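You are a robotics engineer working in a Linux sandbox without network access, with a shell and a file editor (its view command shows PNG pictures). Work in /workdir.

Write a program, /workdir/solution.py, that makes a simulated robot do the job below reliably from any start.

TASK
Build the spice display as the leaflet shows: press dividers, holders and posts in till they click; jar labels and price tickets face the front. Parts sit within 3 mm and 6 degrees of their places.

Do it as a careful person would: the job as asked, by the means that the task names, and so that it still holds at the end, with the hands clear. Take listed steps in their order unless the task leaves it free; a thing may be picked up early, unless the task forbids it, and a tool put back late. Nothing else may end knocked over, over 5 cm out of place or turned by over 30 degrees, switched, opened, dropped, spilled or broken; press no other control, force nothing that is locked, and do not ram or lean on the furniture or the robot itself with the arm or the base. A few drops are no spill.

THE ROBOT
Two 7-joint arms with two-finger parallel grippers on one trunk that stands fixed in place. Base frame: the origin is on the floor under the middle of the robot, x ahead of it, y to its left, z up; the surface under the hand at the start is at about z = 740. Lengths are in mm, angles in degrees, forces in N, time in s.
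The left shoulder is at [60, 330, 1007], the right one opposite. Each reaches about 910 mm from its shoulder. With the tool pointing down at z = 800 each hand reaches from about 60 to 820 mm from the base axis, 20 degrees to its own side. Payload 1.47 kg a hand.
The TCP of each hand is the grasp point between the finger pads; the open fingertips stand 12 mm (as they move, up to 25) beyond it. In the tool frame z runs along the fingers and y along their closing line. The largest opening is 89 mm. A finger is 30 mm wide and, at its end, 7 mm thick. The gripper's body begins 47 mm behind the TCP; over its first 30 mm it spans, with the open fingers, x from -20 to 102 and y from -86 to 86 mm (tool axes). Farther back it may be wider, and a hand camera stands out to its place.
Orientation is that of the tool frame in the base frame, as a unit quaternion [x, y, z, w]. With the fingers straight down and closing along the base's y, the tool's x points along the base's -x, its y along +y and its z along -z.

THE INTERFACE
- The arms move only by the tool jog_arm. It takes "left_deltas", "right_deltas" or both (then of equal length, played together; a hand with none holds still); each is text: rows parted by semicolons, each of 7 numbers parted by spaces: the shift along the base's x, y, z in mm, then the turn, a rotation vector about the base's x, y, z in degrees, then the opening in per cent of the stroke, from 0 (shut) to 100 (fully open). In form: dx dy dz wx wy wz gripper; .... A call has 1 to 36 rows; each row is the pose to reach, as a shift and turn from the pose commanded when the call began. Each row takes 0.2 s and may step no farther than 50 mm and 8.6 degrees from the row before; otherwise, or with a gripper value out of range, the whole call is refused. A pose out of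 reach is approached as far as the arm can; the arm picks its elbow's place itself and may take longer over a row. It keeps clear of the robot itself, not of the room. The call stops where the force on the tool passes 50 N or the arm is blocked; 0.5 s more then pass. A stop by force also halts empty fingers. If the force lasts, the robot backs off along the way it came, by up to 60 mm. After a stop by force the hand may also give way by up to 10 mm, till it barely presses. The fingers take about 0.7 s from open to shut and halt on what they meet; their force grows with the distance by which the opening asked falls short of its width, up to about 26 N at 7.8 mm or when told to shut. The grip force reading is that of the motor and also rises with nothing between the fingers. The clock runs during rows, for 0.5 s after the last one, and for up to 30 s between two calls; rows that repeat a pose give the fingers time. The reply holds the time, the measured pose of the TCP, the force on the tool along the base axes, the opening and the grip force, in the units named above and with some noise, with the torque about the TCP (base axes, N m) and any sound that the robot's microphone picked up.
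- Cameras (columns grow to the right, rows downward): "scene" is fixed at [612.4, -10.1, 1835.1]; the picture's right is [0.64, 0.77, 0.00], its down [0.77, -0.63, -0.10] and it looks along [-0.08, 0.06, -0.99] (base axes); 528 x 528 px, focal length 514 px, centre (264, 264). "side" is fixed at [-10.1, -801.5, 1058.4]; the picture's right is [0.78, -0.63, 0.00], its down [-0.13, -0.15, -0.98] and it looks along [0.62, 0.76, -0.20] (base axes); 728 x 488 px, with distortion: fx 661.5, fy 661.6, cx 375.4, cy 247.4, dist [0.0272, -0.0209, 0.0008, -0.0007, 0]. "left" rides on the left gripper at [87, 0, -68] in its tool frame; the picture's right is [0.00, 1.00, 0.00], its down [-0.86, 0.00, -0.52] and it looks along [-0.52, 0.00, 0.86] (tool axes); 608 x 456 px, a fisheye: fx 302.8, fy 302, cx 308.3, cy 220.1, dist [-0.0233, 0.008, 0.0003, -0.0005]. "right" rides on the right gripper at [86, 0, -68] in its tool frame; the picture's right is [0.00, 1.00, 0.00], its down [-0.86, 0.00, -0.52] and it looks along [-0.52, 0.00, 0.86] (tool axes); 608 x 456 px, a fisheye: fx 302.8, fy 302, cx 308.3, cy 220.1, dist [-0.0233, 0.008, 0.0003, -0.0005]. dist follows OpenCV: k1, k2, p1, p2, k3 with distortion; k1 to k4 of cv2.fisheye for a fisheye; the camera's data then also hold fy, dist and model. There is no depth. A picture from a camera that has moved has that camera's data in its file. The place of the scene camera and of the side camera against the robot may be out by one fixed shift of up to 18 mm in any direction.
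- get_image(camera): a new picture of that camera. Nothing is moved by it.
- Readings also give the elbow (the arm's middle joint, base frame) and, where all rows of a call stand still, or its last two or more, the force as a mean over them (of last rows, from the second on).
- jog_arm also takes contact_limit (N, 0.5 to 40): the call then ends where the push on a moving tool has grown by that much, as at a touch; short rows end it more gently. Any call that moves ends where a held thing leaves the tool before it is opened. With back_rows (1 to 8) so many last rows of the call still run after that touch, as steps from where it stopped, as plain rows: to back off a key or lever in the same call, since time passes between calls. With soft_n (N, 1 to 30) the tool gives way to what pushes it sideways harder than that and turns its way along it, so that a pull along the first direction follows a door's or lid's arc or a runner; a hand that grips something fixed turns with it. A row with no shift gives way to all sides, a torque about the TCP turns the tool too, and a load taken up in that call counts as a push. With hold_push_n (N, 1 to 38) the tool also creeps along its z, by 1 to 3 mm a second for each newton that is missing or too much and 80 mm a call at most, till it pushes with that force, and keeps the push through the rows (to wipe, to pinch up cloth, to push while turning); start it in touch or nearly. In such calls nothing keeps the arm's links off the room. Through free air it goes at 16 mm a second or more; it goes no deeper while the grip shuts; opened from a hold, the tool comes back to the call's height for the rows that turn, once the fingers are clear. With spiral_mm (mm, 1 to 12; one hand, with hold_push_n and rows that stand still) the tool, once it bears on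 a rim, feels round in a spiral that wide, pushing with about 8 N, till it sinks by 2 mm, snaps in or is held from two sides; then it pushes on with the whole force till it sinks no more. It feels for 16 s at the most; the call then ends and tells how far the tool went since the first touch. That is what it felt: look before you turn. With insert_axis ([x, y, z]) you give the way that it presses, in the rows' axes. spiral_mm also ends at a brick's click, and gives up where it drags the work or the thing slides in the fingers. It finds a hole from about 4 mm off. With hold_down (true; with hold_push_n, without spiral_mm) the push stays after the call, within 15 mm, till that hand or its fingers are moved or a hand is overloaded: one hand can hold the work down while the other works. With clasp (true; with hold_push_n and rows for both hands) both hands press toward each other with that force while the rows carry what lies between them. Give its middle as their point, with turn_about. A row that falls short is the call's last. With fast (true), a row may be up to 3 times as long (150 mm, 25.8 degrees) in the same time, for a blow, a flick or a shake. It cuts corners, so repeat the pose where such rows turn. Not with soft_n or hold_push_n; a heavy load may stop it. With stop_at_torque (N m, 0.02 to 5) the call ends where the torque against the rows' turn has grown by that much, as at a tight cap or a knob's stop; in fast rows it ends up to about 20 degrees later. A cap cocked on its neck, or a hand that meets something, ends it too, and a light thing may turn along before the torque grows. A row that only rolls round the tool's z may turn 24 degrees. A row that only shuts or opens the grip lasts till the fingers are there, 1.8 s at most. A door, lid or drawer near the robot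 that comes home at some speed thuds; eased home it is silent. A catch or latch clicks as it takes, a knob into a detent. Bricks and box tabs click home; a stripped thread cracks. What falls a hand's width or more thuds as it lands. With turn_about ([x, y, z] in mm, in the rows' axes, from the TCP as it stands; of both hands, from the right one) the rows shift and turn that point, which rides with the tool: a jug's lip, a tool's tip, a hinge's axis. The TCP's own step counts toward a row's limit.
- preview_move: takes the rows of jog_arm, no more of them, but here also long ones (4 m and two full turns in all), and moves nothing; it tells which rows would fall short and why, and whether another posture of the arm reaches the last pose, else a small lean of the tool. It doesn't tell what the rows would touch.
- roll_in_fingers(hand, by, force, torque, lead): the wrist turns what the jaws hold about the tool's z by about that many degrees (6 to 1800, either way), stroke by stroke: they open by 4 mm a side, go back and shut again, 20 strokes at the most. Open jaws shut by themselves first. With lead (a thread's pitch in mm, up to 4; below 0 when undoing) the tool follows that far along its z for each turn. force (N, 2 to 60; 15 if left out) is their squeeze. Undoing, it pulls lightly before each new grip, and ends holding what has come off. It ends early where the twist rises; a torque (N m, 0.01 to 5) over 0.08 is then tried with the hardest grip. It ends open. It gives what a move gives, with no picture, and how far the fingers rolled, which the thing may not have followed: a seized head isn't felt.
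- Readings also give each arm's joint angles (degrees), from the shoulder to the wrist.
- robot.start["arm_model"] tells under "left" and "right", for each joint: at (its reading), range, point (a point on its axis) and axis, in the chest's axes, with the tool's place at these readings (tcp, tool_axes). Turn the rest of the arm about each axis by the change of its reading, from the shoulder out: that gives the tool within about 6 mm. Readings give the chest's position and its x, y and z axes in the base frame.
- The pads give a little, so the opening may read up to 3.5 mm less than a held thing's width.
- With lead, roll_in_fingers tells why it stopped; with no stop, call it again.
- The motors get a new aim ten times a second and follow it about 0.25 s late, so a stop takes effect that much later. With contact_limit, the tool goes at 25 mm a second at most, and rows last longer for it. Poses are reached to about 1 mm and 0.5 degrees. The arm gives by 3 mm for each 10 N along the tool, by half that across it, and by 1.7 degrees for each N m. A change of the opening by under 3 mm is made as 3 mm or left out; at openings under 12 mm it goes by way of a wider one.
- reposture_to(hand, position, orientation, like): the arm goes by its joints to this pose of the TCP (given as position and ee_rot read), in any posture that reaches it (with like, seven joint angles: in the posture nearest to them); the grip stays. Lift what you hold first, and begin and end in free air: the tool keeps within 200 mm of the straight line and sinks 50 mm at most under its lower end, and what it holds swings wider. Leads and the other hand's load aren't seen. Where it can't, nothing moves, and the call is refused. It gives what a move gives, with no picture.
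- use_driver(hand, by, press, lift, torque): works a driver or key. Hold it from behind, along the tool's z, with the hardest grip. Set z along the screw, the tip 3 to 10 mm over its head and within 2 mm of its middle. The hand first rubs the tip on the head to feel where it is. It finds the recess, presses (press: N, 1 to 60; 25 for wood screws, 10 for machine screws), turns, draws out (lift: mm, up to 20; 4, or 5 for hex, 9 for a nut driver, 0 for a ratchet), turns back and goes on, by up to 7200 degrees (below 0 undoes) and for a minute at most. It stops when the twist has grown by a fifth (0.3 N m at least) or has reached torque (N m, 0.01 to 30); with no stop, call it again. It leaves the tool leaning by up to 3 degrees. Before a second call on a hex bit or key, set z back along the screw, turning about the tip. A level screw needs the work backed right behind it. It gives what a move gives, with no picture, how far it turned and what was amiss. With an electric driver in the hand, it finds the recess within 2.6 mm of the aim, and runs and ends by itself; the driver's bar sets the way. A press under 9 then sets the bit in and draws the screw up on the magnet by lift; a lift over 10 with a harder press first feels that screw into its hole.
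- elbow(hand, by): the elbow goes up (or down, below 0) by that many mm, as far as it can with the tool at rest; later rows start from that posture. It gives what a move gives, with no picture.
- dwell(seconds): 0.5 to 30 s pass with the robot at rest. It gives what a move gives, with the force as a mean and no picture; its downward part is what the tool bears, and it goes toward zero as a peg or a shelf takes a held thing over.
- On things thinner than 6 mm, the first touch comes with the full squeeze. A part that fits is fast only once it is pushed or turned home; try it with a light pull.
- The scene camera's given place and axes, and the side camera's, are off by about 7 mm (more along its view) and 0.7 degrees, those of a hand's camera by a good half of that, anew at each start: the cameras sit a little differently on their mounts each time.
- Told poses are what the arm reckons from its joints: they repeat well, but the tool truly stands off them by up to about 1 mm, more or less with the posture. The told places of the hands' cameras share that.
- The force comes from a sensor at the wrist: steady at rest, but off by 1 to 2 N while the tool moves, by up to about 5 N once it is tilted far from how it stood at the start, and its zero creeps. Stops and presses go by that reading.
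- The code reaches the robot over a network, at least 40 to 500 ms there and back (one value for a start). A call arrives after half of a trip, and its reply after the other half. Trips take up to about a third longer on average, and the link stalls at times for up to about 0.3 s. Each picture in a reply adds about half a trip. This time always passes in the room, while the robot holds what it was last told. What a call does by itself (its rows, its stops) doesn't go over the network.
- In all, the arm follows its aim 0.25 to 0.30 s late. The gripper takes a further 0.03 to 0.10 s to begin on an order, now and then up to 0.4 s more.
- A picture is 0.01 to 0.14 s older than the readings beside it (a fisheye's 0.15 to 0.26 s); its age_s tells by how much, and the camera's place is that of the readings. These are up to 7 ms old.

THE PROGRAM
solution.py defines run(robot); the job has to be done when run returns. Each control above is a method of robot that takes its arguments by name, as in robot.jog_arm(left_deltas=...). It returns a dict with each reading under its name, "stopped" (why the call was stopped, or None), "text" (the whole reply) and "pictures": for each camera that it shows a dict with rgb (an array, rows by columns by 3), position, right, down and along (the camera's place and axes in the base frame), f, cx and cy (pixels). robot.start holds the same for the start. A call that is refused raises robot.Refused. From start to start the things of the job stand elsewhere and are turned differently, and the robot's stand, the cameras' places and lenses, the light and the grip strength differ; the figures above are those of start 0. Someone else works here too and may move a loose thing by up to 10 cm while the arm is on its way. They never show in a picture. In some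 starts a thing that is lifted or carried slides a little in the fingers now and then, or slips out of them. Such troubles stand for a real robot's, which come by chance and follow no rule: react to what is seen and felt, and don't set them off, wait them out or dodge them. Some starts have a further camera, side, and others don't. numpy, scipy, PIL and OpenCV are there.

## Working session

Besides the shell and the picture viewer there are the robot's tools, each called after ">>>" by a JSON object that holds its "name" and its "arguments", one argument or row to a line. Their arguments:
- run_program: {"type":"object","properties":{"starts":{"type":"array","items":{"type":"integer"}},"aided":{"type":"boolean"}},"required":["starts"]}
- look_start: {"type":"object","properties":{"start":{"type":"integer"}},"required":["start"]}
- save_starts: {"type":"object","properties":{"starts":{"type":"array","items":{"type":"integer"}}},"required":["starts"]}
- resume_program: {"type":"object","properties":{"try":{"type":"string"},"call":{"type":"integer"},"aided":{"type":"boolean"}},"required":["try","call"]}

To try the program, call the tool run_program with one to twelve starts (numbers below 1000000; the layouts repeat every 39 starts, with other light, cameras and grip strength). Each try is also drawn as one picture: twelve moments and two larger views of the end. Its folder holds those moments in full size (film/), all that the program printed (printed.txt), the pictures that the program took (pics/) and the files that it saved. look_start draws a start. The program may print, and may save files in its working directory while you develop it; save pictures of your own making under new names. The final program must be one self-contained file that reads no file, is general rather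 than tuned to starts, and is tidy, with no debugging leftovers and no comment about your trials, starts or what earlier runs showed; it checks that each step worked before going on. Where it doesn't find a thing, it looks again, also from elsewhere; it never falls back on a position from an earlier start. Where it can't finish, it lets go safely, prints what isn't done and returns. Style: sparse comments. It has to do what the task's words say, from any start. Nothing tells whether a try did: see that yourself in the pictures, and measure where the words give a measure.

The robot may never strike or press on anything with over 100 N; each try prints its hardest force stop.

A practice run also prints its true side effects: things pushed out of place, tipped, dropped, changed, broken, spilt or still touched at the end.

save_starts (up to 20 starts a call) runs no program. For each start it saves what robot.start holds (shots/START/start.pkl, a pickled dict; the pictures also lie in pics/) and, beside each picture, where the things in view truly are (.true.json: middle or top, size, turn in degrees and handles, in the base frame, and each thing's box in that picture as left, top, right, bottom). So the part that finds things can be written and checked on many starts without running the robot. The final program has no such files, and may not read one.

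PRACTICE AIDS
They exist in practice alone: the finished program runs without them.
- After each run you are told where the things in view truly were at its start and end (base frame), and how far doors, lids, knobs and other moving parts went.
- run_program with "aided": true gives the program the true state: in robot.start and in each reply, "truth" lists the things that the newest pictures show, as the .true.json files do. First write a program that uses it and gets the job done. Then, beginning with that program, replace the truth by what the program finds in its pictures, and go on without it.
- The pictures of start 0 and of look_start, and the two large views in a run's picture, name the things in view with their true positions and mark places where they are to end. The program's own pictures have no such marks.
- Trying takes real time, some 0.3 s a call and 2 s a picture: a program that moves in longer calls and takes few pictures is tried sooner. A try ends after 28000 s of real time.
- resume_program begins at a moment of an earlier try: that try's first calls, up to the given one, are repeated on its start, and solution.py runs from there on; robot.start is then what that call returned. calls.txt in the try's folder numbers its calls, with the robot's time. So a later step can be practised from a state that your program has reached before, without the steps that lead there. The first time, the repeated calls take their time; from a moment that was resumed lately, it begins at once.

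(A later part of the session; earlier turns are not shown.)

```bash
cd /workdir; cat src/a_shapes.py src/b_vision.py
```

```text
"""Builds the spice display: dividers, posts, holders, tickets, back jars, front jars, sign.

Lengths are in mm. A pose is a 4x4 matrix. A part's frame has its origin in the middle of the face
it stands on, z up, and -x to the front of the finished display.
"""
import contextlib
import functools
import itertools

import cv2
import numpy as np
from scipy import ndimage
from scipy.optimize import least_squares
from scipy.spatial import cKDTree
from scipy.spatial.transform import Rotation

X, Y, Z = np.eye(3)
RNG = np.random.default_rng(0)


class Trouble(Exception):
    """A step did not work; the part has to be looked for and tried again."""


# ---------------------------------------------------------------- geometry

def unit(v):
    v = np.asarray(v, float)
    return v / (np.linalg.norm(v, axis=-1, keepdims=True) + 1e-12)


def norm(v):
    return np.linalg.norm(v, axis=-1)


def turn(axis, degrees):
    return Rotation.from_rotvec(np.radians(degrees) * np.asarray(axis, float)).as_matrix()


def rotvec(R):
    return Rotation.from_matrix(R[:3, :3]).as_rotvec(degrees=True)


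def pose(p=(0, 0, 0), R=None):
    T = np.eye(4)
    T[:3, 3] = p
    if R is not None:
        T[:3, :3] = R
    return T


def flat(x, y, z, yaw=0.0):
    return pose((x, y, z), turn(Z, yaw))


def inv(T):
    return pose(-T[:3, :3].T @ T[:3, 3], T[:3, :3].T)


def moved(T, points):
    return np.asarray(points, float) @ T[:3, :3].T + T[:3, 3]


def shifted(T, d):
    return pose(T[:3, 3] + d, T[:3, :3])


def yaw_of(T):
    return np.degrees(np.arctan2(T[1, 0] - T[0, 1], T[0, 0] + T[1, 1]))


def angle(a, b):
    return np.degrees(np.arccos(np.clip(unit(a) @ unit(b), -1, 1)))


def wrap(degrees):
    return (degrees + 180) % 360 - 180


def heading(degrees):
    a = np.radians(degrees)
    return np.stack([np.cos(a), np.sin(a), np.zeros_like(a)], -1)


def tool_axes(yaw, pitch=0.0):
    """Fingers down, camera looking toward the heading yaw; pitch swings the fingers that way."""
    return turn(Z, yaw) @ turn(Y, 180 - pitch)


# ---------------------------------------------------------------- shapes

class Prism:
    """A convex outline drawn out along one axis, with samples of its edges and faces."""

    def __init__(self, outline, lo, hi, axis=2, seen=True):
        a = np.asarray(outline, float)
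        order = np.roll([0, 1, 2], axis + 1)
        lift = lambda q, h: np.c_[q, np.broadcast_to(h, len(q))][:, order]
        side = np.roll(a, -1, 0) - a
        out = lift(unit(side[:, ::-1] * [1, -1]), 0)
        up = np.eye(3)[axis]
        self.seen = seen
        self.corners = np.r_[lift(a, lo), lift(a, hi)]
        self.normals = np.r_[out, [up, -up]]
        self.offsets = (self.corners @ self.normals.T).max(0)
        self.lines = []
        n = len(a)
        for i in range(n):
            j = (i + 1) % n
            self.lines.append((self.corners[i], self.corners[j], out[i], -up))
            self.lines.append((self.corners[n + i], self.corners[n + j], out[i], up))
            self.lines.append((self.corners[i], self.corners[n + i], out[i], out[i - 1]))
        self.plan = a, lo, hi, lift, out, up
        self.frame = np.concatenate([np.linspace(p, q, int(norm(q - p) // 30) + 2) for p, q, _, _ in self.lines])

    def skin(self, step):
        """Points on the faces with their normals and areas."""
        a, lo, hi, lift, out, up = self.plan
        ticks = lambda p, q: p + (q - p) * (np.arange(m := max(1, round((q - p) / step))) + .5) / m
        run = np.r_[0, np.cumsum(norm(np.roll(a, -1, 0) - a))]
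        s, h = [g.ravel() for g in np.meshgrid(ticks(0, max(run[-1], 6 * step)), ticks(lo, hi))]
        s = s * run[-1] / max(run[-1], 6 * step)
        ring = np.stack([np.interp(s, run, np.r_[a[:, k], a[0, k]]) for k in (0, 1)], 1)
        parts = [(lift(ring, h), out[np.searchsorted(run, s) - 1], run[-1] * (hi - lo))]
        grid = np.stack(np.meshgrid(*map(ticks, a.min(0), a.max(0))), -1).reshape(-1, 2)
        grid = grid[(lift(grid, lo) @ out.T <= self.offsets[:-2]).all(1)]
        area = cv2.contourArea(a.astype(np.float32))
        parts += [(lift(grid, h), np.tile(n, (len(grid), 1)), area) for h, n in ((hi, up), (lo, -up))]
        return np.concatenate([np.c_[p, n, np.full(len(p), w / len(p))] for p, n, w in parts])


def box(x, y, z, seen=True):
    x, y, z = [(-v, v) if np.isscalar(v) else sorted(v) for v in (x, y, z)]
    return Prism([(x[0], y[0]), (x[1], y[0]), (x[1], y[1]), (x[0], y[1])], *z, seen=seen)


def rod(radius, lo, hi, x=0, y=0, seen=True):
    n = 32 if radius > 12 else 16
    return Prism(heading(np.arange(n) * 360 / n)[:, :2] * radius * 1.004 + (x, y), lo, hi, seen=seen)


class Shape:
    """A union of prisms, some of which may be clear, with lines marked on it."""

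    def __init__(self, prisms, step=4.0, marks=(), clear=()):
        self.opaque, prisms = len(prisms), [*prisms, *clear]
        self.normals = np.concatenate([p.normals for p in prisms])
        self.offsets = np.concatenate([p.offsets for p in prisms])
        self.first = np.cumsum([0] + [len(p.offsets) for p in prisms[:-1]])
        self.corners = np.concatenate([p.corners for p in prisms])
        self.prisms = prisms
        self.lo, self.hi = self.corners.min(0), self.corners.max(0)
        self.centre, self.radius = (self.lo + self.hi) / 2, norm(self.hi - self.lo) / 2
        edges, rims = [], []
        for lines, seen in [(p.lines, p.seen) for p in prisms] + [(marks, True)]:
            for a, b, n1, n2 in lines:
                length = norm(b - a)
                m = max(1, round(length / step))
                points = a + (b - a) * ((np.arange(m) + .5) / m)[:, None]
                rims.append(points)
                if seen:
                    edges.append(np.c_[points, np.tile(np.r_[(b - a) / length, n1, n2, length / m], (m, 1))])
        edges = np.concatenate(edges)
        self.edges = edges[self.distance(edges[:, :3]) > -.2]
        skin = np.concatenate([p.skin(step) for p in prisms])
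        self.skin = skin[self.distance(skin[:, :3] + .3 * skin[:, 3:6]) > 0]
        points = np.concatenate([self.corners] + rims + [self.skin[:, :3]])
        self.points = points[np.unique(np.round(points / (.8 * step)), axis=0, return_index=True)[1]]

    def distance(self, points):
        """Negative inside; outside, never more than the true distance."""
        return np.maximum.reduceat(points @ self.normals.T - self.offsets, self.first, axis=1).min(1)

    def hides(self, eye, points, grow=0.0, short=1.0):
        """Whether the line from the eye to a little short of each point passes through the shape."""
        d = points - eye
        slope = d @ self.normals.T
        slope[abs(slope) < 1e-9] = 1e-9
        t = (self.offsets + grow - self.normals @ eye) / slope
        enter = np.maximum.reduceat(np.where(slope < 0, t, 0), self.first, axis=1)
        leave = np.minimum.reduceat(np.where(slope > 0, t, (1 - short / norm(d))[:, None]), self.first, axis=1)
        return (np.maximum(enter, 0) < leave)[:, :self.opaque].any(1)


def drawn(corners, normal):
    """A closed line on a face."""
    corners = np.array(corners, float)
    return [(a, b, normal, normal) for a, b in zip(corners, np.roll(corners, 1, 0))]


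def divider_outline():
    arc = heading(np.linspace(0, 90, 5))[:, :2] * 10
    return np.r_[[(0, -50)], arc[::-1] * (1, -1) + (29.5, -40), arc + (29.5, 40), [(0, 50)]]


# The kit, and its places as the leaflet's plan shows them.
TABLE_TO_MAT, TABLE_TO_BASE = 12, 18
PAINTED_FROM = {'jar': 67, 'ticket': 22}
FLOORS, PRESSED = ('base', 'parts mat', 'jar mat'), ('divider', 'post', 'holder')
PAINTS = {'base': 'white', 'parts mat': 'blue', 'jar mat': 'blue', 'leaflet': 'pale', 'divider': 'dark', 'post': 'any',
          'holder': 'pale', 'sign': 'green'}
COLOURS, LANES, LABEL = ('red', 'yellow', 'green'), (58, 0, -58), 75.3
DIVIDER_PLACES = [(-8, y, 0) for y in (87, 29, -29, -87)]
POST_PLACES = [(68, y, 0) for y in (80, -80)]
HOLDER_X, JAR_ROWS, SIGN_PLACE, TICKET_Z = -70, (21, -31), (68, 0, 115), 3.8
HOLES = np.array([(HOLDER_X, y + d, 3.7) for y in LANES for d in (-16, 16)]
                 + [(x + d, y, 3.7) for x, y, _ in DIVIDER_PLACES for d in (-34, 34)]
                 + [(x, y, 4.7) for x, y, _ in POST_PLACES])
MAT_DIVIDERS = [(-80, y, 0) for y in (78, 26, -26, -78)]
MAT_POSTS = [(118.5, y, 10) for y in (60, -60)]
MAT_HOLDERS = [(15, y, 0) for y in (82, 0, -82)]
MAT_TICKETS = [(-100, y, 0) for y in (80, 0, -80)]

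SHAPES = {
    'base': Shape([box(85, 110, (-9.7, 0)), box(85, 110, (-18, -9.7), seen=False), box((47.5, 52.8), 99.7, (0, 21.5))], 6,
                  [line for x, y, r in HOLES for line in drawn(heading(np.arange(12) * 30) * r * 1.05 + (x, y, 0), Z)]),
    'parts mat': Shape([box(145, 120, (-12, 0))] + [rod(10.5, 0, 34, x, y) for x, y, _ in MAT_POSTS], 8),
    'jar mat': Shape([box(145, 120, (-12, 0))] + [box((x - 1, x + 1), 110, (0, 10)) for x in (-103, -97)], 8),
    'leaflet': Shape([Prism([(0, 0), (257, 148.5), (0, 185)], -210, 210, axis=1)], 12),
    'divider': Shape([Prism(divider_outline(), -2.35, 2.35, axis=1), box(50, 4.6, (0, .5))]
                     + [rod(3, -7.6, 0, x, 0) for x in (-34, 34)]),
    'post': Shape([rod(6.5, 0, 115.2), rod(3.9, 115.2, 132.4), rod(4, -9.6, 0)]),
    'holder': Shape([box(5.7, 23.2, (0, 3.6)), box(5.7, (23.2, 25.8), (0, 19.8)), box(5.7, (-25.8, -23.2), (0, 19.8))]
                    + [rod(2.85, -7.4, 0, 0, y) for y in (-16, 16)], 3,
                    clear=[box((s * 1.5, s * 4.9), 23.2, (3.6, 19.5)) for s in (-1, 1)]),
    'ticket': Shape([box(1, 21.9, (0, 35.6))], 3, drawn([(-1, 19.4, 2.6), (-1, 19.4, 21.5), (-1, -19.4, 21.5), (-1, -19.4, 2.6)], -X)),
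    'jar': Shape([rod(21, 0, 1.4, seen=False), rod(22.7, 1.4, 67.1), rod(22.5, 67.1, 83.7)], 5),
    'sign': Shape([box(5.8, 74, (.7, 54.6)), rod(8.75, 0, 54.7, 0, 80), rod(8.75, 0, 54.7, 0, -80)], 5),
}


class Thing:
    """A part or fixture, and where it is believed to be (None while that is unknown)."""

    def __init__(self, kind, where=None, colour=None, shape=None):
        self.kind, self.pose, self.colour = kind, where, colour
        self.shape = shape or SHAPES[kind]
        self.paint, self.placed = colour or PAINTS.get(kind), False
        self.last, self.views = None, []

    def __str__(self):
        return f'{self.colour} {self.kind}' if self.colour else self.kind

    @property
    def centre(self):
        return moved(self.pose, self.shape.centre)

    def distance(self, points, within=40.0):
        """The least distance of the points from the thing, if it is under within."""
        q = moved(inv(self.pose), points)
        q = q[((q > self.shape.lo - within) & (q < self.shape.hi + within)).all(1)]
        return min(self.shape.distance(q).min(), within) if len(q) else within


def fingertip(gap):
    """How far the fingertips stand beyond the TCP at this opening."""
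    return np.interp(gap, [0, 13, 30, 49, 70, 89], [25, 25, 24, 22, 18, 12])


@functools.cache
def gripper(gap, camera=True):
    """The hand in the tool frame, at a whole number of mm of opening."""
    tip, h = fingertip(gap), gap / 2
    knee = np.interp(gap, [0, 49, 89], [-34, -44, -60])
    prisms = [box(28, 52, (-90, -46)), box(37, 52, (-160, -90)), box((-60, -33), 22, (-122, -82))]
    if camera:
        prisms += [box((76, 113), 14, (-101, -65)), Prism([(-127, 37), (-115, 37), (-88, 85), (-98, 88)], -5, 5, axis=1)]
    for s in (-1, 1):
        finger = [(h, tip), (h + 7, tip), (h + 13, tip - 9), (h + 13, tip - 42), (h, tip - 42)]
        link = [(h + 2, tip - 42), (h + 2, -46), (h + 44, knee - 22), (h + 52, knee - 8), (h + 48, knee), (h + 14, tip - 42)]
        for outline, half in ((finger, 16), (link, 15)):
            prisms.append(Prism(cv2.convexHull(np.float32(outline) * np.float32((s, 1)))[:, 0], -half, half, axis=0))
    return Shape(prisms, 5)


# ---------------------------------------------------------------- pictures

class View:
    """A picture, its camera's place, and the robot's parts that may hide things in it."""

    def __init__(self, picture):
        u, _, vt = np.linalg.svd(np.array([picture[k] for k in ('right', 'down', 'along')], float).T)
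        self.pose = pose(picture['position'], u @ vt)
        self.rgb = np.asarray(picture['rgb'], np.uint8)
        self.f = np.array([picture['f'], picture.get('fy', picture['f'])], float)
        self.c = np.array([picture['cx'], picture['cy']], float)
        self.fisheye = np.r_[picture['dist'][3::-1], 1] if picture.get('model') == 'fisheye' else None
        self.white, self.sag, self.blockers = np.full(3, 170.0), np.zeros(3), []

    @property
    def eye(self):
        return self.pose[:3, 3]

    def project(self, points):
        q = (points - self.eye) @ self.pose[:3, :3]
        if self.fisheye is None:
            return q[..., :2] / np.maximum(q[..., 2:], 1) * self.f + self.c
        r = norm(q[..., :2]) + 1e-9
        t = np.minimum(np.arctan2(r, q[..., 2]), 1.8)
        return q[..., :2] * (t * np.polyval(self.fisheye, t * t) / r)[..., None] * self.f + self.c

    def rays(self, uv):
        xy = (uv - self.c) / self.f
        r = t = norm(xy) + 1e-9
        if self.fisheye is not None:
            for _ in range(5):
                t = r / np.polyval(self.fisheye, t * t)
            xy = xy * (np.tan(t) / r)[..., None]
        return unit(np.concatenate([xy, np.ones_like(xy[..., :1])], -1)) @ self.pose[:3, :3].T

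    def on_level(self, uv, z):
        d = self.rays(uv)
        return self.eye + d * ((z - self.eye[2]) / np.minimum(d[..., 2], -1e-3))[..., None]

    def inside(self, uv, border=3):
        ok = ((uv > border) & (uv < np.array(self.rgb.shape[1::-1]) - 1 - border)).all(-1)
        return ok if self.fisheye is None else ok & (norm((uv - self.c) / self.f) < 1.04)


def sample(image, uv):
    flat_uv = np.asarray(uv, np.float32).reshape(-1, 2)
    padded = np.resize(flat_uv, (len(flat_uv) // 512 + 1, 512, 2))
    values = cv2.remap(image, padded, None, cv2.INTER_LINEAR, borderMode=cv2.BORDER_REPLICATE)
    return values.reshape(-1, *image.shape[2:])[:len(flat_uv)].reshape(uv.shape[:-1] + image.shape[2:])


def unhidden(eye, points, things, grow=0.0):
    free = np.ones(len(points), bool)
    d = points - eye
    for thing in things:
        to_centre = thing.centre - eye
        nearest = d * np.clip(d @ to_centre / (d * d).sum(1), 0, 1)[:, None]
        test = free & (norm(nearest - to_centre) < thing.shape.radius + grow)
        if test.any():
            T = inv(thing.pose)
            free[test] = ~thing.shape.hides(moved(T, eye), moved(T, points[test]), grow, 2.5 + 2 * grow)
    return free


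# ---------------------------------------------------------------- the base's holes

HOLE_POINTS = HOLES * (1, 1, 0)


def dark_spots(view):
    """Middles of small round spots that are much darker than a bright surround."""
    grey = view.rgb.astype(np.float32).mean(2)
    disc = cv2.getStructuringElement(cv2.MORPH_ELLIPSE, (9, 9) if view.fisheye is None else (25, 25))
    surround = cv2.morphologyEx(cv2.GaussianBlur(grey, (0, 0), 1), cv2.MORPH_CLOSE, disc)
    depth = 1 - cv2.GaussianBlur(grey, (0, 0), .6) / np.maximum(surround, 1)
    labels, _ = ndimage.label((depth > .3) & (surround > .55 * np.percentile(grey, 90)))
    spots = []
    for i, window in enumerate(ndimage.find_objects(labels), 1):
        mask = labels[window] == i
        if 2 < mask.sum() < 450 and mask.mean() > .5 and max(mask.shape) < 2.6 * min(mask.shape):
            weight = mask * np.minimum(depth[window] - .3, .1)
            spots.append(np.add(ndimage.center_of_mass(weight), [s.start for s in window])[::-1])
    return np.reshape(spots, (-1, 2))


def match_holes(view, z):
    """The base pose at height z that puts most of its holes on dark spots, and how many."""
    spots = view.on_level(dark_spots(view), z)
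    spots = spots[norm(spots - view.eye) < 1500]
    best = 0, None
    for yaw in np.arange(-60, 60.1, 1.5):
        votes = (spots[:, None] - HOLE_POINTS @ turn(Z, yaw).T).reshape(-1, 3)
        for near in sorted(cKDTree(votes).query_ball_point(votes, 5.5), key=len)[-1:]:
            score = len(near) - norm(votes[near].std(0)) / 5
            if score > best[0]:
                best = score, flat(*votes[near].mean(0), yaw)
    return best


def calibrate(sets, base):
    """Each camera's place on its hand and the base's pose, from sets of views of different turn and tilt.

    Also tells how many views of each set showed the holes.
    """
    views = [(k, view) for k, views in enumerate(sets) for view in views]
    told = [inv(views[0].anchor) @ views[0].pose for views in sets]
    rims = (HOLE_POINTS[:, None] + 5 * heading(np.arange(4) * 90)).reshape(-1, 3)
    spots, pairs = [dark_spots(view) for _, view in views], []
    weights = np.r_[np.zeros(4), np.tile([.03] * 3 + [.4] * 3, len(sets)), np.full(3 * len(views), .4)]

    def unpack(x):
        return base @ flat(*x[:4]), [M @ pose(m[:3], turn(m[3:], 1)) for M, m in zip(told, x[4:].reshape(-1, 6))]

    def holes(x):
        B, mounts = unpack(x[:4 + 6 * len(sets)])
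        for (k, view), sag in zip(views, x[4 + 6 * len(sets):].reshape(-1, 3)):
            view.pose = shifted(view.anchor @ mounts[k], sag)
            yield view.project(moved(B, HOLE_POINTS))

    def paired(view, B, uv, seen, limit):
        whole = unhidden(view.eye, moved(B, rims), view.blockers + [Thing('base', B)]).reshape(-1, 4).all(1)
        return pair_up(np.where(whole[:, None], uv, -99), seen, limit)

    def misses(x):
        return np.concatenate([(uv[i] - seen).ravel() for uv, (i, seen) in zip(holes(x), pairs)] + [x * weights])

    for (_, view), seen in zip(views, spots):
        count, own = match_holes(view, base[2, 3])
        limit = 7 * (count > 5 and norm(own[:3, 3] - base[:3, 3]) < 60)
        own = own if limit else base
        pairs.append(paired(view, own, view.project(moved(own, HOLE_POINTS)), seen, limit))
    x = np.zeros(len(weights))
    for limit in (3, 1.2, 1.0):
        x = least_squares(misses, x, loss='soft_l1', f_scale=.3).x
        B, mounts = unpack(x[:4 + 6 * len(sets)])
        pairs = [paired(view, B, uv, seen, limit) for (_, view), uv, seen in zip(views, holes(x), spots)]
    note('calibrated', x[4:4 + 6 * len(sets)], [len(i) for i, _ in pairs], misses(x).std())  #dev
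    return B, mounts, [sum(len(i) >= 6 for (j, _), (i, _) in zip(views, pairs) if j == k) for k in range(len(sets))]


def pair_up(expected, seen, limit):
    if not len(seen):
        return np.zeros(0, int), np.zeros((0, 2))
    distance, index = cKDTree(seen).query(expected)
    return np.flatnonzero(distance < limit), seen[index[distance < limit]]


def plate_colour(views, base):
    points = moved(base, [(x, y, 0) for x in (-56, -25, -8, 8) for y in range(-95, 96, 10)])
    colours = np.concatenate([sample(view.rgb, uv[view.inside(uv) & unhidden(view.eye, points, view.blockers, 3)])
                              for view in views for uv in [view.project(points)]]).astype(float)
    return np.median(colours[colours.sum(1) >= np.median(colours.sum(1))], 0)
```

```bash
cd /workdir; cat src/b_vision2.py src/b_vision3.py
```

```text
# ---------------------------------------------------------------- colour

def soft(x, edge, width):
    return .5 + .5 * np.tanh((x - edge) / width)


@functools.lru_cache(8)
def logs(view):
    blurred = cv2.GaussianBlur(view.rgb.astype(np.float32), (0, 0), .7)
    return np.log((blurred + 6) / (view.white + 6)).astype(np.float32)


@functools.lru_cache(40)
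def likeness(view, paint):
    """For each pixel, from 0 to 1, how like that paint it is; the base plate counts as white."""
    if paint == 'ground':
        return np.maximum(likeness(view, 'blue'), likeness(view, 'wood'))
    if paint == 'any':
        return 1 - likeness(view, 'ground')
    L = cv2.GaussianBlur(logs(view), (0, 0), .6)
    a, b, light = L[..., 0] - L[..., 1], L[..., 1] - L[..., 2], L.mean(2)
    grey = lambda width: soft(-abs(a + b + .03), -width, .06) * soft(-abs(a - b), -.22, .06)
    return {
        'red': lambda: soft(a, .48, .1),
        'yellow': lambda: soft(b, .62, .12) * soft(-abs(a - .2), -.25, .08),
        'green': lambda: soft(b - a, .42, .1) * soft(-a, .2, .08),
        'blue': lambda: soft(-a - b, .31, .06) * soft(-b, .07, .05) * soft(light, -1.75, .15),
        'wood': lambda: soft(a + b, .28, .07) * soft(-abs(b - a - .1), -.22, .06) * soft(-b, -.52, .08) * soft(light, -1.5, .2),
        'white': lambda: grey(.2) * soft(light, -.6, .15),
        'pale': lambda: grey(.22) * soft(light, -1.15, .15),
        'dark': lambda: np.maximum(grey(.34) * soft(-light, 1.1, .15), soft(-light, 1.7, .15) * soft(-abs(a - b), -.3, .1)),
    }[paint]().astype(np.float32)


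@functools.lru_cache(40)
def usable(view):
    """The pixels that lie inside the lens's field and are not taken up by the robot."""
    return view.inside(np.stack(np.indices(view.rgb.shape[:2])[::-1], -1), 1) & ~covered(view, view.blockers)


def covered(view, things, grow=2):
    """The pixels that the things take up."""
    mask = np.zeros(view.rgb.shape[:2], np.uint8)
    for thing in things:
        for prism in thing.shape.prisms:
            points = moved(thing.pose, prism.frame)
            ahead = unit(points - view.eye) @ view.pose[:3, 2]
            if ahead.max() > .3:
                uv = view.project(points[ahead > -.1])
                cv2.fillConvexPoly(mask, cv2.convexHull(np.round(uv).astype(np.int32)), 1)
    return cv2.dilate(mask, np.ones((2 * grow + 1,) * 2, np.uint8)) > 0


def evidence(view, paint, others):
    """For each pixel: up to 1 for the paint, down to -1 for bare table, mat or base, 0 on other known things."""
    base = covered(view, [t for t in others if t.kind == 'base'], 1)
    if paint == 'blue':
        E = likeness(view, 'blue') - likeness(view, 'wood')
    else:
        E = likeness(view, paint) - np.maximum(likeness(view, 'ground'), base * likeness(view, 'white'))
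    if paint in ('pale', 'any'):
        E[base] = 0
    E[covered(view, [t for t in others if t.kind not in FLOORS])] = 0
    return E * usable(view)


def nudged(T, centre, frame, twists):
    """Poses T after each shift and turn (about centre), given in the axes of frame."""
    R = Rotation.from_rotvec(twists[:, 3:] @ frame.T, degrees=True).as_matrix()
    poses = np.tile(np.eye(4), (len(twists), 1, 1))
    poses[:, :3, :3] = R @ T[:3, :3]
    poses[:, :3, 3] = centre + twists[:, :3] @ frame.T + R @ (T[:3, 3] - centre)
    return poses


def maximise(score, size, rounds=7, count=200):
    """Cross-entropy search round 0, with a first spread of 1."""
    mean, root = np.zeros(size), np.eye(size)
    for _ in range(rounds):
        trials = mean + RNG.standard_normal((count, size)) @ root
        trials[0] = mean
        values = score(trials)
        best = trials[np.argsort(-values)[:count // 10]]
        root = np.linalg.cholesky(.75 * np.cov(best.T).reshape(size, size) + .25 * root.T @ root + 1e-9 * np.eye(size)).T
        mean = best[:5].mean(0)
    return mean


class Blotch:
    """Judges poses of a thing by the colours that its faces would cover."""

    def __init__(self, thing, views, others):
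        self.thing, self.views = thing, views
        skin = thing.shape.skin
        keep = np.random.default_rng(1).permutation(len(skin))[:260]
        self.skin, self.area = skin[keep], skin[keep, 6] * len(skin) / len(keep)
        self.main = self.skin[:, 2] > PAINTED_FROM.get(thing.kind, -99)
        self.maps = [[evidence(view, paint, others) for paint in (thing.paint, 'any')[:2 - self.main.all()]] for view in views]

    def __call__(self, poses):
        """For each pose, the area that speaks for it less that against, and the whole area in sight."""
        R = poses[:, :3, :3].transpose(0, 2, 1)
        points, normals = self.skin[:, :3] @ R + poses[:, None, :3, 3], self.skin[:, 3:6] @ R
        score = whole = 0
        for view, maps in zip(self.views, self.maps):
            facing = np.maximum((unit(view.eye - points) * normals).sum(2), 0) * self.area * np.where(self.main, 1, .15)
            uv = view.project(points)
            E = np.where(self.main, sample(maps[0], uv), sample(maps[-1], uv))
            score, whole = score + (facing * E).sum(1), whole + (facing * abs(E)).sum(1)
        return score / len(self.views), whole / len(self.views)

    def share(self, T):
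        """From -1 to 1: how far the colours agree with that pose; near 0 also where little of it is seen."""
        score, whole = self(T[None])
        return score[0] / (whole[0] + .02 * self.area.sum())

    def spill(self, T):
        """How much of the thing's paint lies close round it, as with a patch of something larger."""
        there = [Thing(self.thing.kind, T)]
        rings = [maps[0][covered(view, there, 7) & ~covered(view, there, 3)] for view, maps in zip(self.views, self.maps)]
        ring = np.concatenate(rings)
        return np.maximum(ring, 0).sum() / (abs(ring).sum() + 1)

    def improve(self, T, spread):
        centre, spread = moved(T, self.thing.shape.centre), np.array(spread, float)
        poses = lambda x: nudged(T, centre, np.eye(3), x * spread)
        pull = .001 * self.area.sum()
        return poses(maximise(lambda x: self(poses(x))[0] - pull * (x * x).sum(1), 6, count=120)[None])[0]


# ---------------------------------------------------------------- edges

TRUST = 40


class Outline:
    """The edges of a thing that a view should show, and the image edges found across each of them."""

    def __init__(self, thing, T, view, others, moves, reach):
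        edges = thing.shape.edges
        eye = moved(inv(T), view.eye)
        towards = eye - edges[:, :3]
        first, second = (edges[:, 6:9] * towards).sum(1) > 0, (edges[:, 9:12] * towards).sum(1) > 0
        bend = (edges[:, 6:9] * edges[:, 9:12]).sum(1)
        keep = (first != second) | (first & second & ((bend < .8) | (bend > .9999)))
        keep[keep] = ~thing.shape.hides(eye, edges[keep, :3], -.15)
        points = moved(T, edges[:, :3])
        keep[keep] = view.inside(view.project(points[keep]), 5)
        keep[keep] = unhidden(view.eye, points[keep], others, .3) & unhidden(view.eye, points[keep], view.blockers, 1.5)
        edges, points, rim = edges[keep], points[keep], (first != second)[keep]
        self.keep = keep  #dev
        uv = view.project(points)
        along = view.project(points + edges[:, 3:6] @ T[:3, :3].T) - uv
        self.weight = np.minimum(norm(along) * edges[:, 12], 8) / 4 * np.where(rim, 1, .6)
        along = unit(along)
        across = along[:, ::-1] * (1, -1)
        outward = view.project(points + (edges[:, 6:9] + edges[:, 9:12]) @ T[:3, :3].T) - uv
        across *= np.where((across * outward).sum(1) < 0, -1, 1)[:, None]
        self.uv, self.across = uv, across  #dev
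        self.slopes = np.stack([((view.project(moved(U, edges[:, :3])) - uv) * across).sum(1) for U in moves], 1) * 20
        steps = np.arange(-reach - 2, reach + 2.1, .5)
        line = uv[:, None] + across[:, None] * steps[:, None]
        profile = sum(sample(logs(view), line + along[:, None] * t) for t in (-2, -.7, .7, 2)) / 4
        change, contrast = (norm(values[:, 2:] - values[:, :-2]) for values in (np.exp(profile), profile[:, 1:-1]))
        before, here, after = change[:, :-2], change[:, 1:-1], change[:, 2:]
        strength = ((here > before) & (here >= after)) * (contrast ** 2 / (contrast ** 2 + .003 + .25 * contrast)) ** .7
        if thing.paint not in ('any', 'pale') or thing.kind == 'holder':
            inner = sample(likeness(view, thing.paint), line[:, 2:-2] - 1.5 * across[:, None])
            painted = rim & (edges[:, 2] > PAINTED_FROM.get(thing.kind, -99) - 1)
            strength *= np.where(painted[:, None], .45 + .75 * inner, 1)
        place = steps[2:-2] + .25 * (before - after) / np.minimum(before - 2 * here + after, -1e-9)
        best = np.argsort(-strength, 1)[:, :6]
        self.found, self.strength = np.take_along_axis(place, best, 1), np.take_along_axis(strength, best, 1)


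def fit(thing, views, others, spread, frame=np.eye(3), start=None, riders=()):
    """Lays the edges of the thing, and of riders fixed to it, on those in the views.

    spread tells how far off it may be, in mm and degrees along and about the frame's axes.
    Returns the pose, the share of the edges that was met, and the length of edge in sight (px).
    """
    start = thing.pose if start is None else start
    centre = moved(start, thing.shape.centre)
    basis = np.diag(np.array(spread, float))[np.array(spread) > 0]
    at = lambda x: nudged(start, centre, frame, np.atleast_2d(x) @ basis)
    x, size = np.zeros(len(basis)), len(basis)
    pixels = max(view.f[0] / norm(centre - view.eye) for view in views)
    wide = 2.2 * pixels * np.hypot(max(spread[:3]), np.radians(max(spread[3:])) * thing.shape.radius * .7)
    for scale, blur in ((1, 1.3), (.3, .9), (0, .7)):
        reach = int(np.clip(wide * scale + 3, 4, 30))
        outlines = [Outline(one, at(x)[0] @ link, view, [t for t in others if t is not one], at(x + np.eye(size) / 20) @ link, reach)
                    for one, link in [(thing, np.eye(4))] + [(r, inv(thing.pose) @ r.pose) for r in riders] for view in views]
        weight, slopes, found, strength = (np.concatenate([getattr(o, name) for o in outlines])
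                                           for name in ('weight', 'slopes', 'found', 'strength'))
        if (length := 4 * weight.sum()) < 16:
            return start, 0.0, 0.0
        # Neighbouring samples err together, so that long edges count for no more than this.
        weight *= min(1, TRUST / weight.sum())
        step = np.zeros(size)
        if scale:
            grid = np.arange(-reach - 3, reach + 3.1, .5)
            table = (strength[..., None] * np.exp(-.5 * ((grid - found[..., None]) / blur) ** 2)).max(1)
            rows = np.arange(len(table))

            def score(trials):
                index = np.clip(np.round((trials * scale @ slopes.T - grid[0]) * 2), 0, len(grid) - 1).astype(int)
                return table[rows, index] @ weight - .5 * ((x + trials * scale) ** 2).sum(1)

            step = scale * maximise(score, size, count=500)
        for _ in range(6):
            miss = found - (slopes @ step)[:, None]
            pull = strength * np.exp(-.5 * (miss / blur) ** 2)
            pick = np.arange(len(miss)), pull.argmax(1)
            w = weight * pull[pick] / blur ** 2
            step += np.linalg.solve(slopes.T @ (w[:, None] * slopes) + np.eye(size), slopes.T @ (w * miss[pick]) - x - step)
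        x = x + step
    met = weight @ (np.minimum(strength / .25, 1) * np.exp(-.5 * (miss / .9) ** 2)).max(1) / weight.sum()
    note('fit', thing, start, at(x)[0], met, length, [view.id for view in views])  #dev
    return at(x)[0], met, length


# ---------------------------------------------------------------- print

def paper(view, points, normals, others):
    """How much like white paper a face looks at those points, and how much each reading counts."""
    uv = view.project(points)
    facing = np.clip((unit(view.eye - points) * normals).sum(1) - .15, 0, 1)
    seen = view.inside(uv) & (facing > 0)
    seen[seen] = unhidden(view.eye, points[seen], others + view.blockers, 1.5)
    L = sample(logs(view), uv)
    tint = np.hypot(L[:, 0] - L[:, 1], L[:, 1] - L[:, 2] - .03)
    return soft(-tint, -.19, .07), facing * seen * 200 / norm(view.eye - points)


# How much paler than the coloured band above it a label's field is, in a mix of channels that is 1 at half way.
PALER = {'red': (-2.9, 1.75, 1.15), 'yellow': (-1.3, -1.3, 2.6), 'green': (6, -8.6, 2.6)}
CLEAR = 3.2


def label_turn(jar, T, views, others):
    """The turn about the jar's axis that brings its front onto the label's middle, and how clearly that is seen."""
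    degrees = np.arange(0, 360, 2.)
    normals = heading(degrees + 180)
    points = moved(T, normals[:, None] * 23.2 + np.outer((48, 50, 52, 22, 27, 32, 36, 40), Z))
    votes = 0
    for view in views:
        uv = view.project(points)
        seen = view.inside(uv) & unhidden(view.eye, points.reshape(-1, 3), others + view.blockers, 1.5).reshape(-1, 8)
        pale = np.ma.array(sample(logs(view), uv) @ PALER[jar.colour], mask=~seen)
        label = soft(np.ma.median(pale[:, 3:], 1) - np.ma.median(pale[:, :3], 1), 1, .4) - .5
        towards = view.eye - points[:, 4]
        votes += label.filled(0) * np.clip((unit(towards) * (normals @ T[:3, :3].T)).sum(1) - .2, 0, .5) * 400 / np.maximum(norm(towards), 150)
    score = np.clip(LABEL - abs(wrap(degrees - degrees[:, None])), -1, 1) @ votes
    best = degrees[score.argmax()]
    return wrap(best), score.max() - score[abs(wrap(degrees - best)) > 12].max()


def label_end(T, views, others):
    """The small turn about a jar's axis that brings the end of its label's white field onto the one seen; 0 if none is."""
    degrees = np.arange(-13, 13.1, .5)
    drops, whole = np.zeros(len(degrees)), 0
    for view, side in itertools.product(views, (1, -1)):
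        normals = heading(180 + side * LABEL + degrees)
        points = moved(T, normals[:, None] * 23.2 + np.outer(np.arange(21, 43), Z))
        uv, towards = view.project(points), view.eye - points.mean((0, 1))
        rows = (view.inside(uv) & unhidden(view.eye, points.reshape(-1, 3), others + view.blockers, 1).reshape(len(uv), -1)).all(0)
        facing = unit(towards) @ T[:3, :3] @ unit(normals.mean(0))
        if facing > .5 and rows.any():
            blue, weight = np.exp(sample(logs(view), uv[:, rows])[..., 2]).mean(1), rows.sum() * facing * 200 / norm(towards)
            drops, whole = drops - weight * side * np.gradient(blue) / blue.max(), whole + weight
    drops = ndimage.gaussian_filter1d(drops, 2)
    if whole < 1.5 or drops.max() < .02 * whole:
        return 0.0
    peak = np.maximum(drops - .6 * drops.max(), 0) * (abs(degrees - degrees[drops.argmax()]) < 5)
    return degrees @ peak / peak.sum()


def facing_label(jar, T, views, others):
    """The pose T turned to match the jar's label, and how clearly that is seen."""
    degrees, margin = label_turn(jar, T, views, others)
    T = T @ flat(0, 0, 0, degrees)
    return T @ flat(0, 0, 0, label_end(T, views, others)), margin


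def upright_print(thing, T, views, others):
    """Of the poses that give a ticket or the sign the same outline as T, the one that matches its print, and how clearly."""
    low, high = (5, 19), (25, 33)
    if thing.kind == 'sign':
        low, high = (34, 43), (12, 21)
    grid = np.array([(y, z) for y in np.linspace(-.6, .6, 17) * thing.shape.hi[1] for z in np.linspace(0, 1, 5)])
    middle, depth = pose(thing.shape.centre), 6 if thing.kind == 'sign' else 1
    options = []
    for R in [np.eye(3), turn(X, 180)] + [turn(Y, 180), turn(Z, 180)] * (thing.kind == 'ticket'):
        U, score = T @ middle @ pose(R=R) @ inv(middle), 0
        for view, side, band in itertools.product(views, (-1, 1), (low, high)):
            points = np.c_[np.full(len(grid), side * depth), grid[:, 0], np.interp(grid[:, 1], (0, 1), band)]
            white, weight = paper(view, moved(U, points), side * U[:3, 0], others)
            score += ((white - .3) * weight).sum() * (band is low and (side < 0 or thing.kind == 'sign'))
        options.append((score, U))
    options.sort(key=lambda option: -option[0])
    return options[0][1], options[0][0] - options[1][0]


def lane_colours(leaflet, views, others):
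    """The colours of the three lanes from the left, as the leaflet's plan shows them; None if it is unclear."""
    face = leaflet.pose @ pose(R=turn(Y, 30))
    points = moved(face, [(-1, y + d, z) for y in (-81, -104.5, -128) for d in (-3, 0, 3) for z in (28, 34, 40, 46, 52)])
    votes = np.zeros((3, 3))
    for view in views:
        uv = view.project(points)
        seen = view.inside(uv) & unhidden(view.eye, points, others + view.blockers, 2)
        L = sample(logs(view), uv)
        a, b = L[:, 0] - L[:, 1], L[:, 1] - L[:, 2]
        votes += (seen * np.array([a > .3, (b > .5) & (abs(a - .1) < .2), a < -.15])).reshape(3, 3, -1).sum(2)
    order = votes.argmax(0)
    note('lanes', votes.ravel())  #dev
    return [COLOURS[i] for i in order] if len(set(order)) == 3 and votes.max(0).min() > 8 else None


# ---------------------------------------------------------------- search

# The axes of a part that can point up when it is at rest, each with the turns that look different.
RESTS = {'divider': [(Z, 180), (Y, 360)], 'post': [(Z, 1), (X, 360)], 'ticket': [(Z, 180), (X, 360)],
         'holder': [(Z, 180), (X, 360), (-Z, 180), (Y, 360)], 'jar': [(Z, 1), (X, 360), (-Z, 1)], 'sign': [(Z, 180), (X, 180)]}
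ROUND = ('jar', 'post')


def floor_under(point, things, table):
    for thing in things:
        if thing.kind in FLOORS and (abs(moved(inv(thing.pose), point)[:2]) < thing.shape.hi[:2]).all():
            return thing.pose[2, 3]
    return table


def level_map(views, maps, centre, reach, step):
    """The mean of the views' maps on the level of centre, and the points it was taken at."""
    ticks = np.arange(-reach, reach + 1, step)
    grid = centre + np.stack(np.meshgrid(ticks, ticks, [0], indexing='ij'), -1)[:, :, 0]
    return sum(sample(E, view.project(grid)) for view, E in zip(views, maps)) / len(views), grid


def guesses(blotch, others, table, centre, reach):
    """Poses at rest, within reach of centre, wherever a patch of the thing's colour could be it."""
    shape, kind, poses = blotch.thing.shape, blotch.thing.kind, []
    painted = shape.skin[shape.skin[:, 2] > PAINTED_FROM.get(kind, -99), :3].mean(0)
    ring = abs(norm(np.stack(np.indices((91, 91)), -1) - 45) * 3 - min(shape.radius, 60) - 15) < 10
    for up, period in RESTS[kind]:
        R = turn(X, 180) if up[2] < 0 else turn(np.cross(up, Z), 90)
        height = (R @ painted)[2] - (shape.corners @ up).min()
        E, grid = level_map(blotch.views, [m[0] for m in blotch.maps], np.r_[centre[:2], table + 8 + height], reach + 90, 3)
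        E = (cv2.GaussianBlur(E, (0, 0), np.sort(shape.hi - shape.lo)[1] / 13)
             - 2 * cv2.filter2D(np.maximum(E, 0), -1, ring / ring.sum()))
        tops = np.argwhere((E == ndimage.maximum_filter(E, 7)) & (norm((grid - centre)[..., :2]) < reach))
        for i, j in sorted(tops, key=lambda top: -E[tuple(top)])[:8]:
            point = np.r_[grid[i, j, :2], floor_under(grid[i, j], others, table) + height]
            poses += [flat(*point, yaw) @ pose(-R @ painted, R) for yaw in range(0, period, 15)]
    return np.reshape(poses, (-1, 4, 4))


def at_rest(thing, T, others, table):
    """The nearest pose in which the thing lies or stands flat on what is under it."""
    up = max((axis * s for axis, _ in RESTS[thing.kind] for s in (1, -1)), key=lambda axis: T[2, :3] @ axis)
    if thing.kind in ROUND and abs(T[2, 2]) < .7:
        up = unit(T[2, :3] * (1, 1, 0))
    R = Rotation.align_vectors([Z], [T[:3, :3] @ up])[0].as_matrix() @ T[:3, :3]
    centre = moved(T, thing.shape.centre)
    U = pose(centre - R @ thing.shape.centre, R)
    U[2, 3] = floor_under(centre, others, table) - (thing.shape.corners @ up).min()
    return U


class Sighting:
    """A thing fitted to the views from a first guess, with how far the pictures bear it out."""

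    def __init__(self, blotch, others, start, spread):
        if blotch.thing.kind in ROUND and start[2, 2] > .9:
            spread = (*spread[:5], 0)
        self.pose, self.met, self.length = fit(blotch.thing, blotch.views, others, spread, start=start)
        self.share, self.spill = blotch.share(self.pose), blotch.spill(self.pose)
        self.worth = self.met + .5 * self.share - .6 * self.spill - 15 / (self.length + 15)
        note('sight', blotch.thing, self.pose, self.met, self.length, self.share, self.spill, self.worth)  #dev


def best_of(blotch, others, poses, count, per_place):
    """Sightings from the likeliest few of the poses that differ from each other."""
    shape, chosen = blotch.thing.shape, []
    score, whole = blotch(poses)
    for T in poses[np.argsort(-score / np.sqrt(whole + 1))]:
        near = [U for U in chosen if norm(moved(U, shape.centre) - moved(T, shape.centre)) < shape.radius]
        if len(chosen) < count and len(near) < per_place and all(norm(rotvec(T @ inv(U))) > 40 for U in near):
            chosen.append(T)
    chosen = [blotch.improve(T, (5 + shape.radius / 10,) * 2 + (2, 1, 1, 8)) for T in chosen]
    return [Sighting(blotch, others, T, (2.5, 2.5, 1.5, 1.5, 1.5, 4)) for T in chosen if blotch.share(T) > 0]


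def search(thing, views, others, table, centre, reach):
    """The best sighting of the thing within reach of centre, or None."""
    blotch, worth = Blotch(thing, views, others), lambda sighting: sighting.worth
    found = []
    for count, per_place in ((5, 2), (6, 6)):
        if len(poses := guesses(blotch, others, table, centre, reach)):
            found += best_of(blotch, others, poses, count, per_place)
        if not found:
            return None
        centre, reach = moved(max(found, key=worth).pose, thing.shape.centre), thing.shape.radius * .6
    wide = 3 + thing.shape.radius / 15
    for _ in range(2):
        found.append(Sighting(blotch, others, max(found, key=worth).pose, (wide, wide, 3, 4, 4, 4)))
    best = max(found, key=worth)
    resting = Sighting(blotch, others, at_rest(thing, best.pose, others, table), (2, 2, .3, .3, .3, 3))
    return resting if resting.worth > best.worth - .1 else best


def find_mats(views, base, table):
    """Rough places of the blue mats, taken to face roughly the way that the base does."""
    E, grid = level_map(views, [evidence(view, 'blue', [base]) for view in views], np.r_[base.pose[:2, 3], table + TABLE_TO_MAT], 700, 5)
    best = []
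    for yaw in yaw_of(base.pose) + np.arange(-60, 61, 3):
        x, y = (np.stack(np.indices((101, 101)) * 5. - 250, -1) @ turn(Z, yaw)[:2, :2]).transpose(2, 0, 1)
        outside = np.maximum(abs(x) - 145, abs(y) - 120)
        S = cv2.filter2D(E, -1, ((outside < 0) * 1. - (abs(outside - 15) < 15)).astype(np.float32), borderType=cv2.BORDER_CONSTANT)
        best += [(S[i, j], flat(*grid[i, j], yaw)) for i, j in np.argwhere((S == ndimage.maximum_filter(S, 41)) & (S > 500))]
    mats = []
    for _, T in sorted(best, key=lambda option: -option[0]):
        if all(norm((T - U)[:3, 3]) > 220 for U in mats):
            mats.append(T)
    return mats[:2]


def find_leaflet(views, others, base, table):
    """The leaflet behind the base: a pale face that rises from bare table."""
    leaflet = Thing('leaflet')
    poses = np.array([base.pose @ flat(x, y, table - base.pose[2, 3], yaw) for x in range(100, 400, 12)
                      for y in range(-300, 301, 20) for yaw in range(-32, 33, 4)])
    face = [(.58 * z, y, z) for z in (8, 20, 45, 80) for y in np.linspace(-195, 195, 9)]
    beside = [(x, y, 0) for x in (-10, -25) for y in np.linspace(-195, 195, 9)] + [(x, y, 0) for x in (0, 20, 40) for y in (-235, 235)]
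    points = np.array(face + beside) @ poses[:, :3, :3].transpose(0, 2, 1) + poses[:, None, :3, 3]
    signs = np.r_[np.ones(len(face)), np.full(len(beside), -1.5)]
    score = sum(sample(evidence(view, 'pale', others), view.project(points)) @ signs for view in views)
    fits = [fit(leaflet, views, others, (8, 14, 0, 0, 0, 2), start=T) for T in poses[np.argsort(-score)[:4]]]
    leaflet.pose, met, _ = max(fits, key=lambda result: result[1])
    return leaflet, met
```

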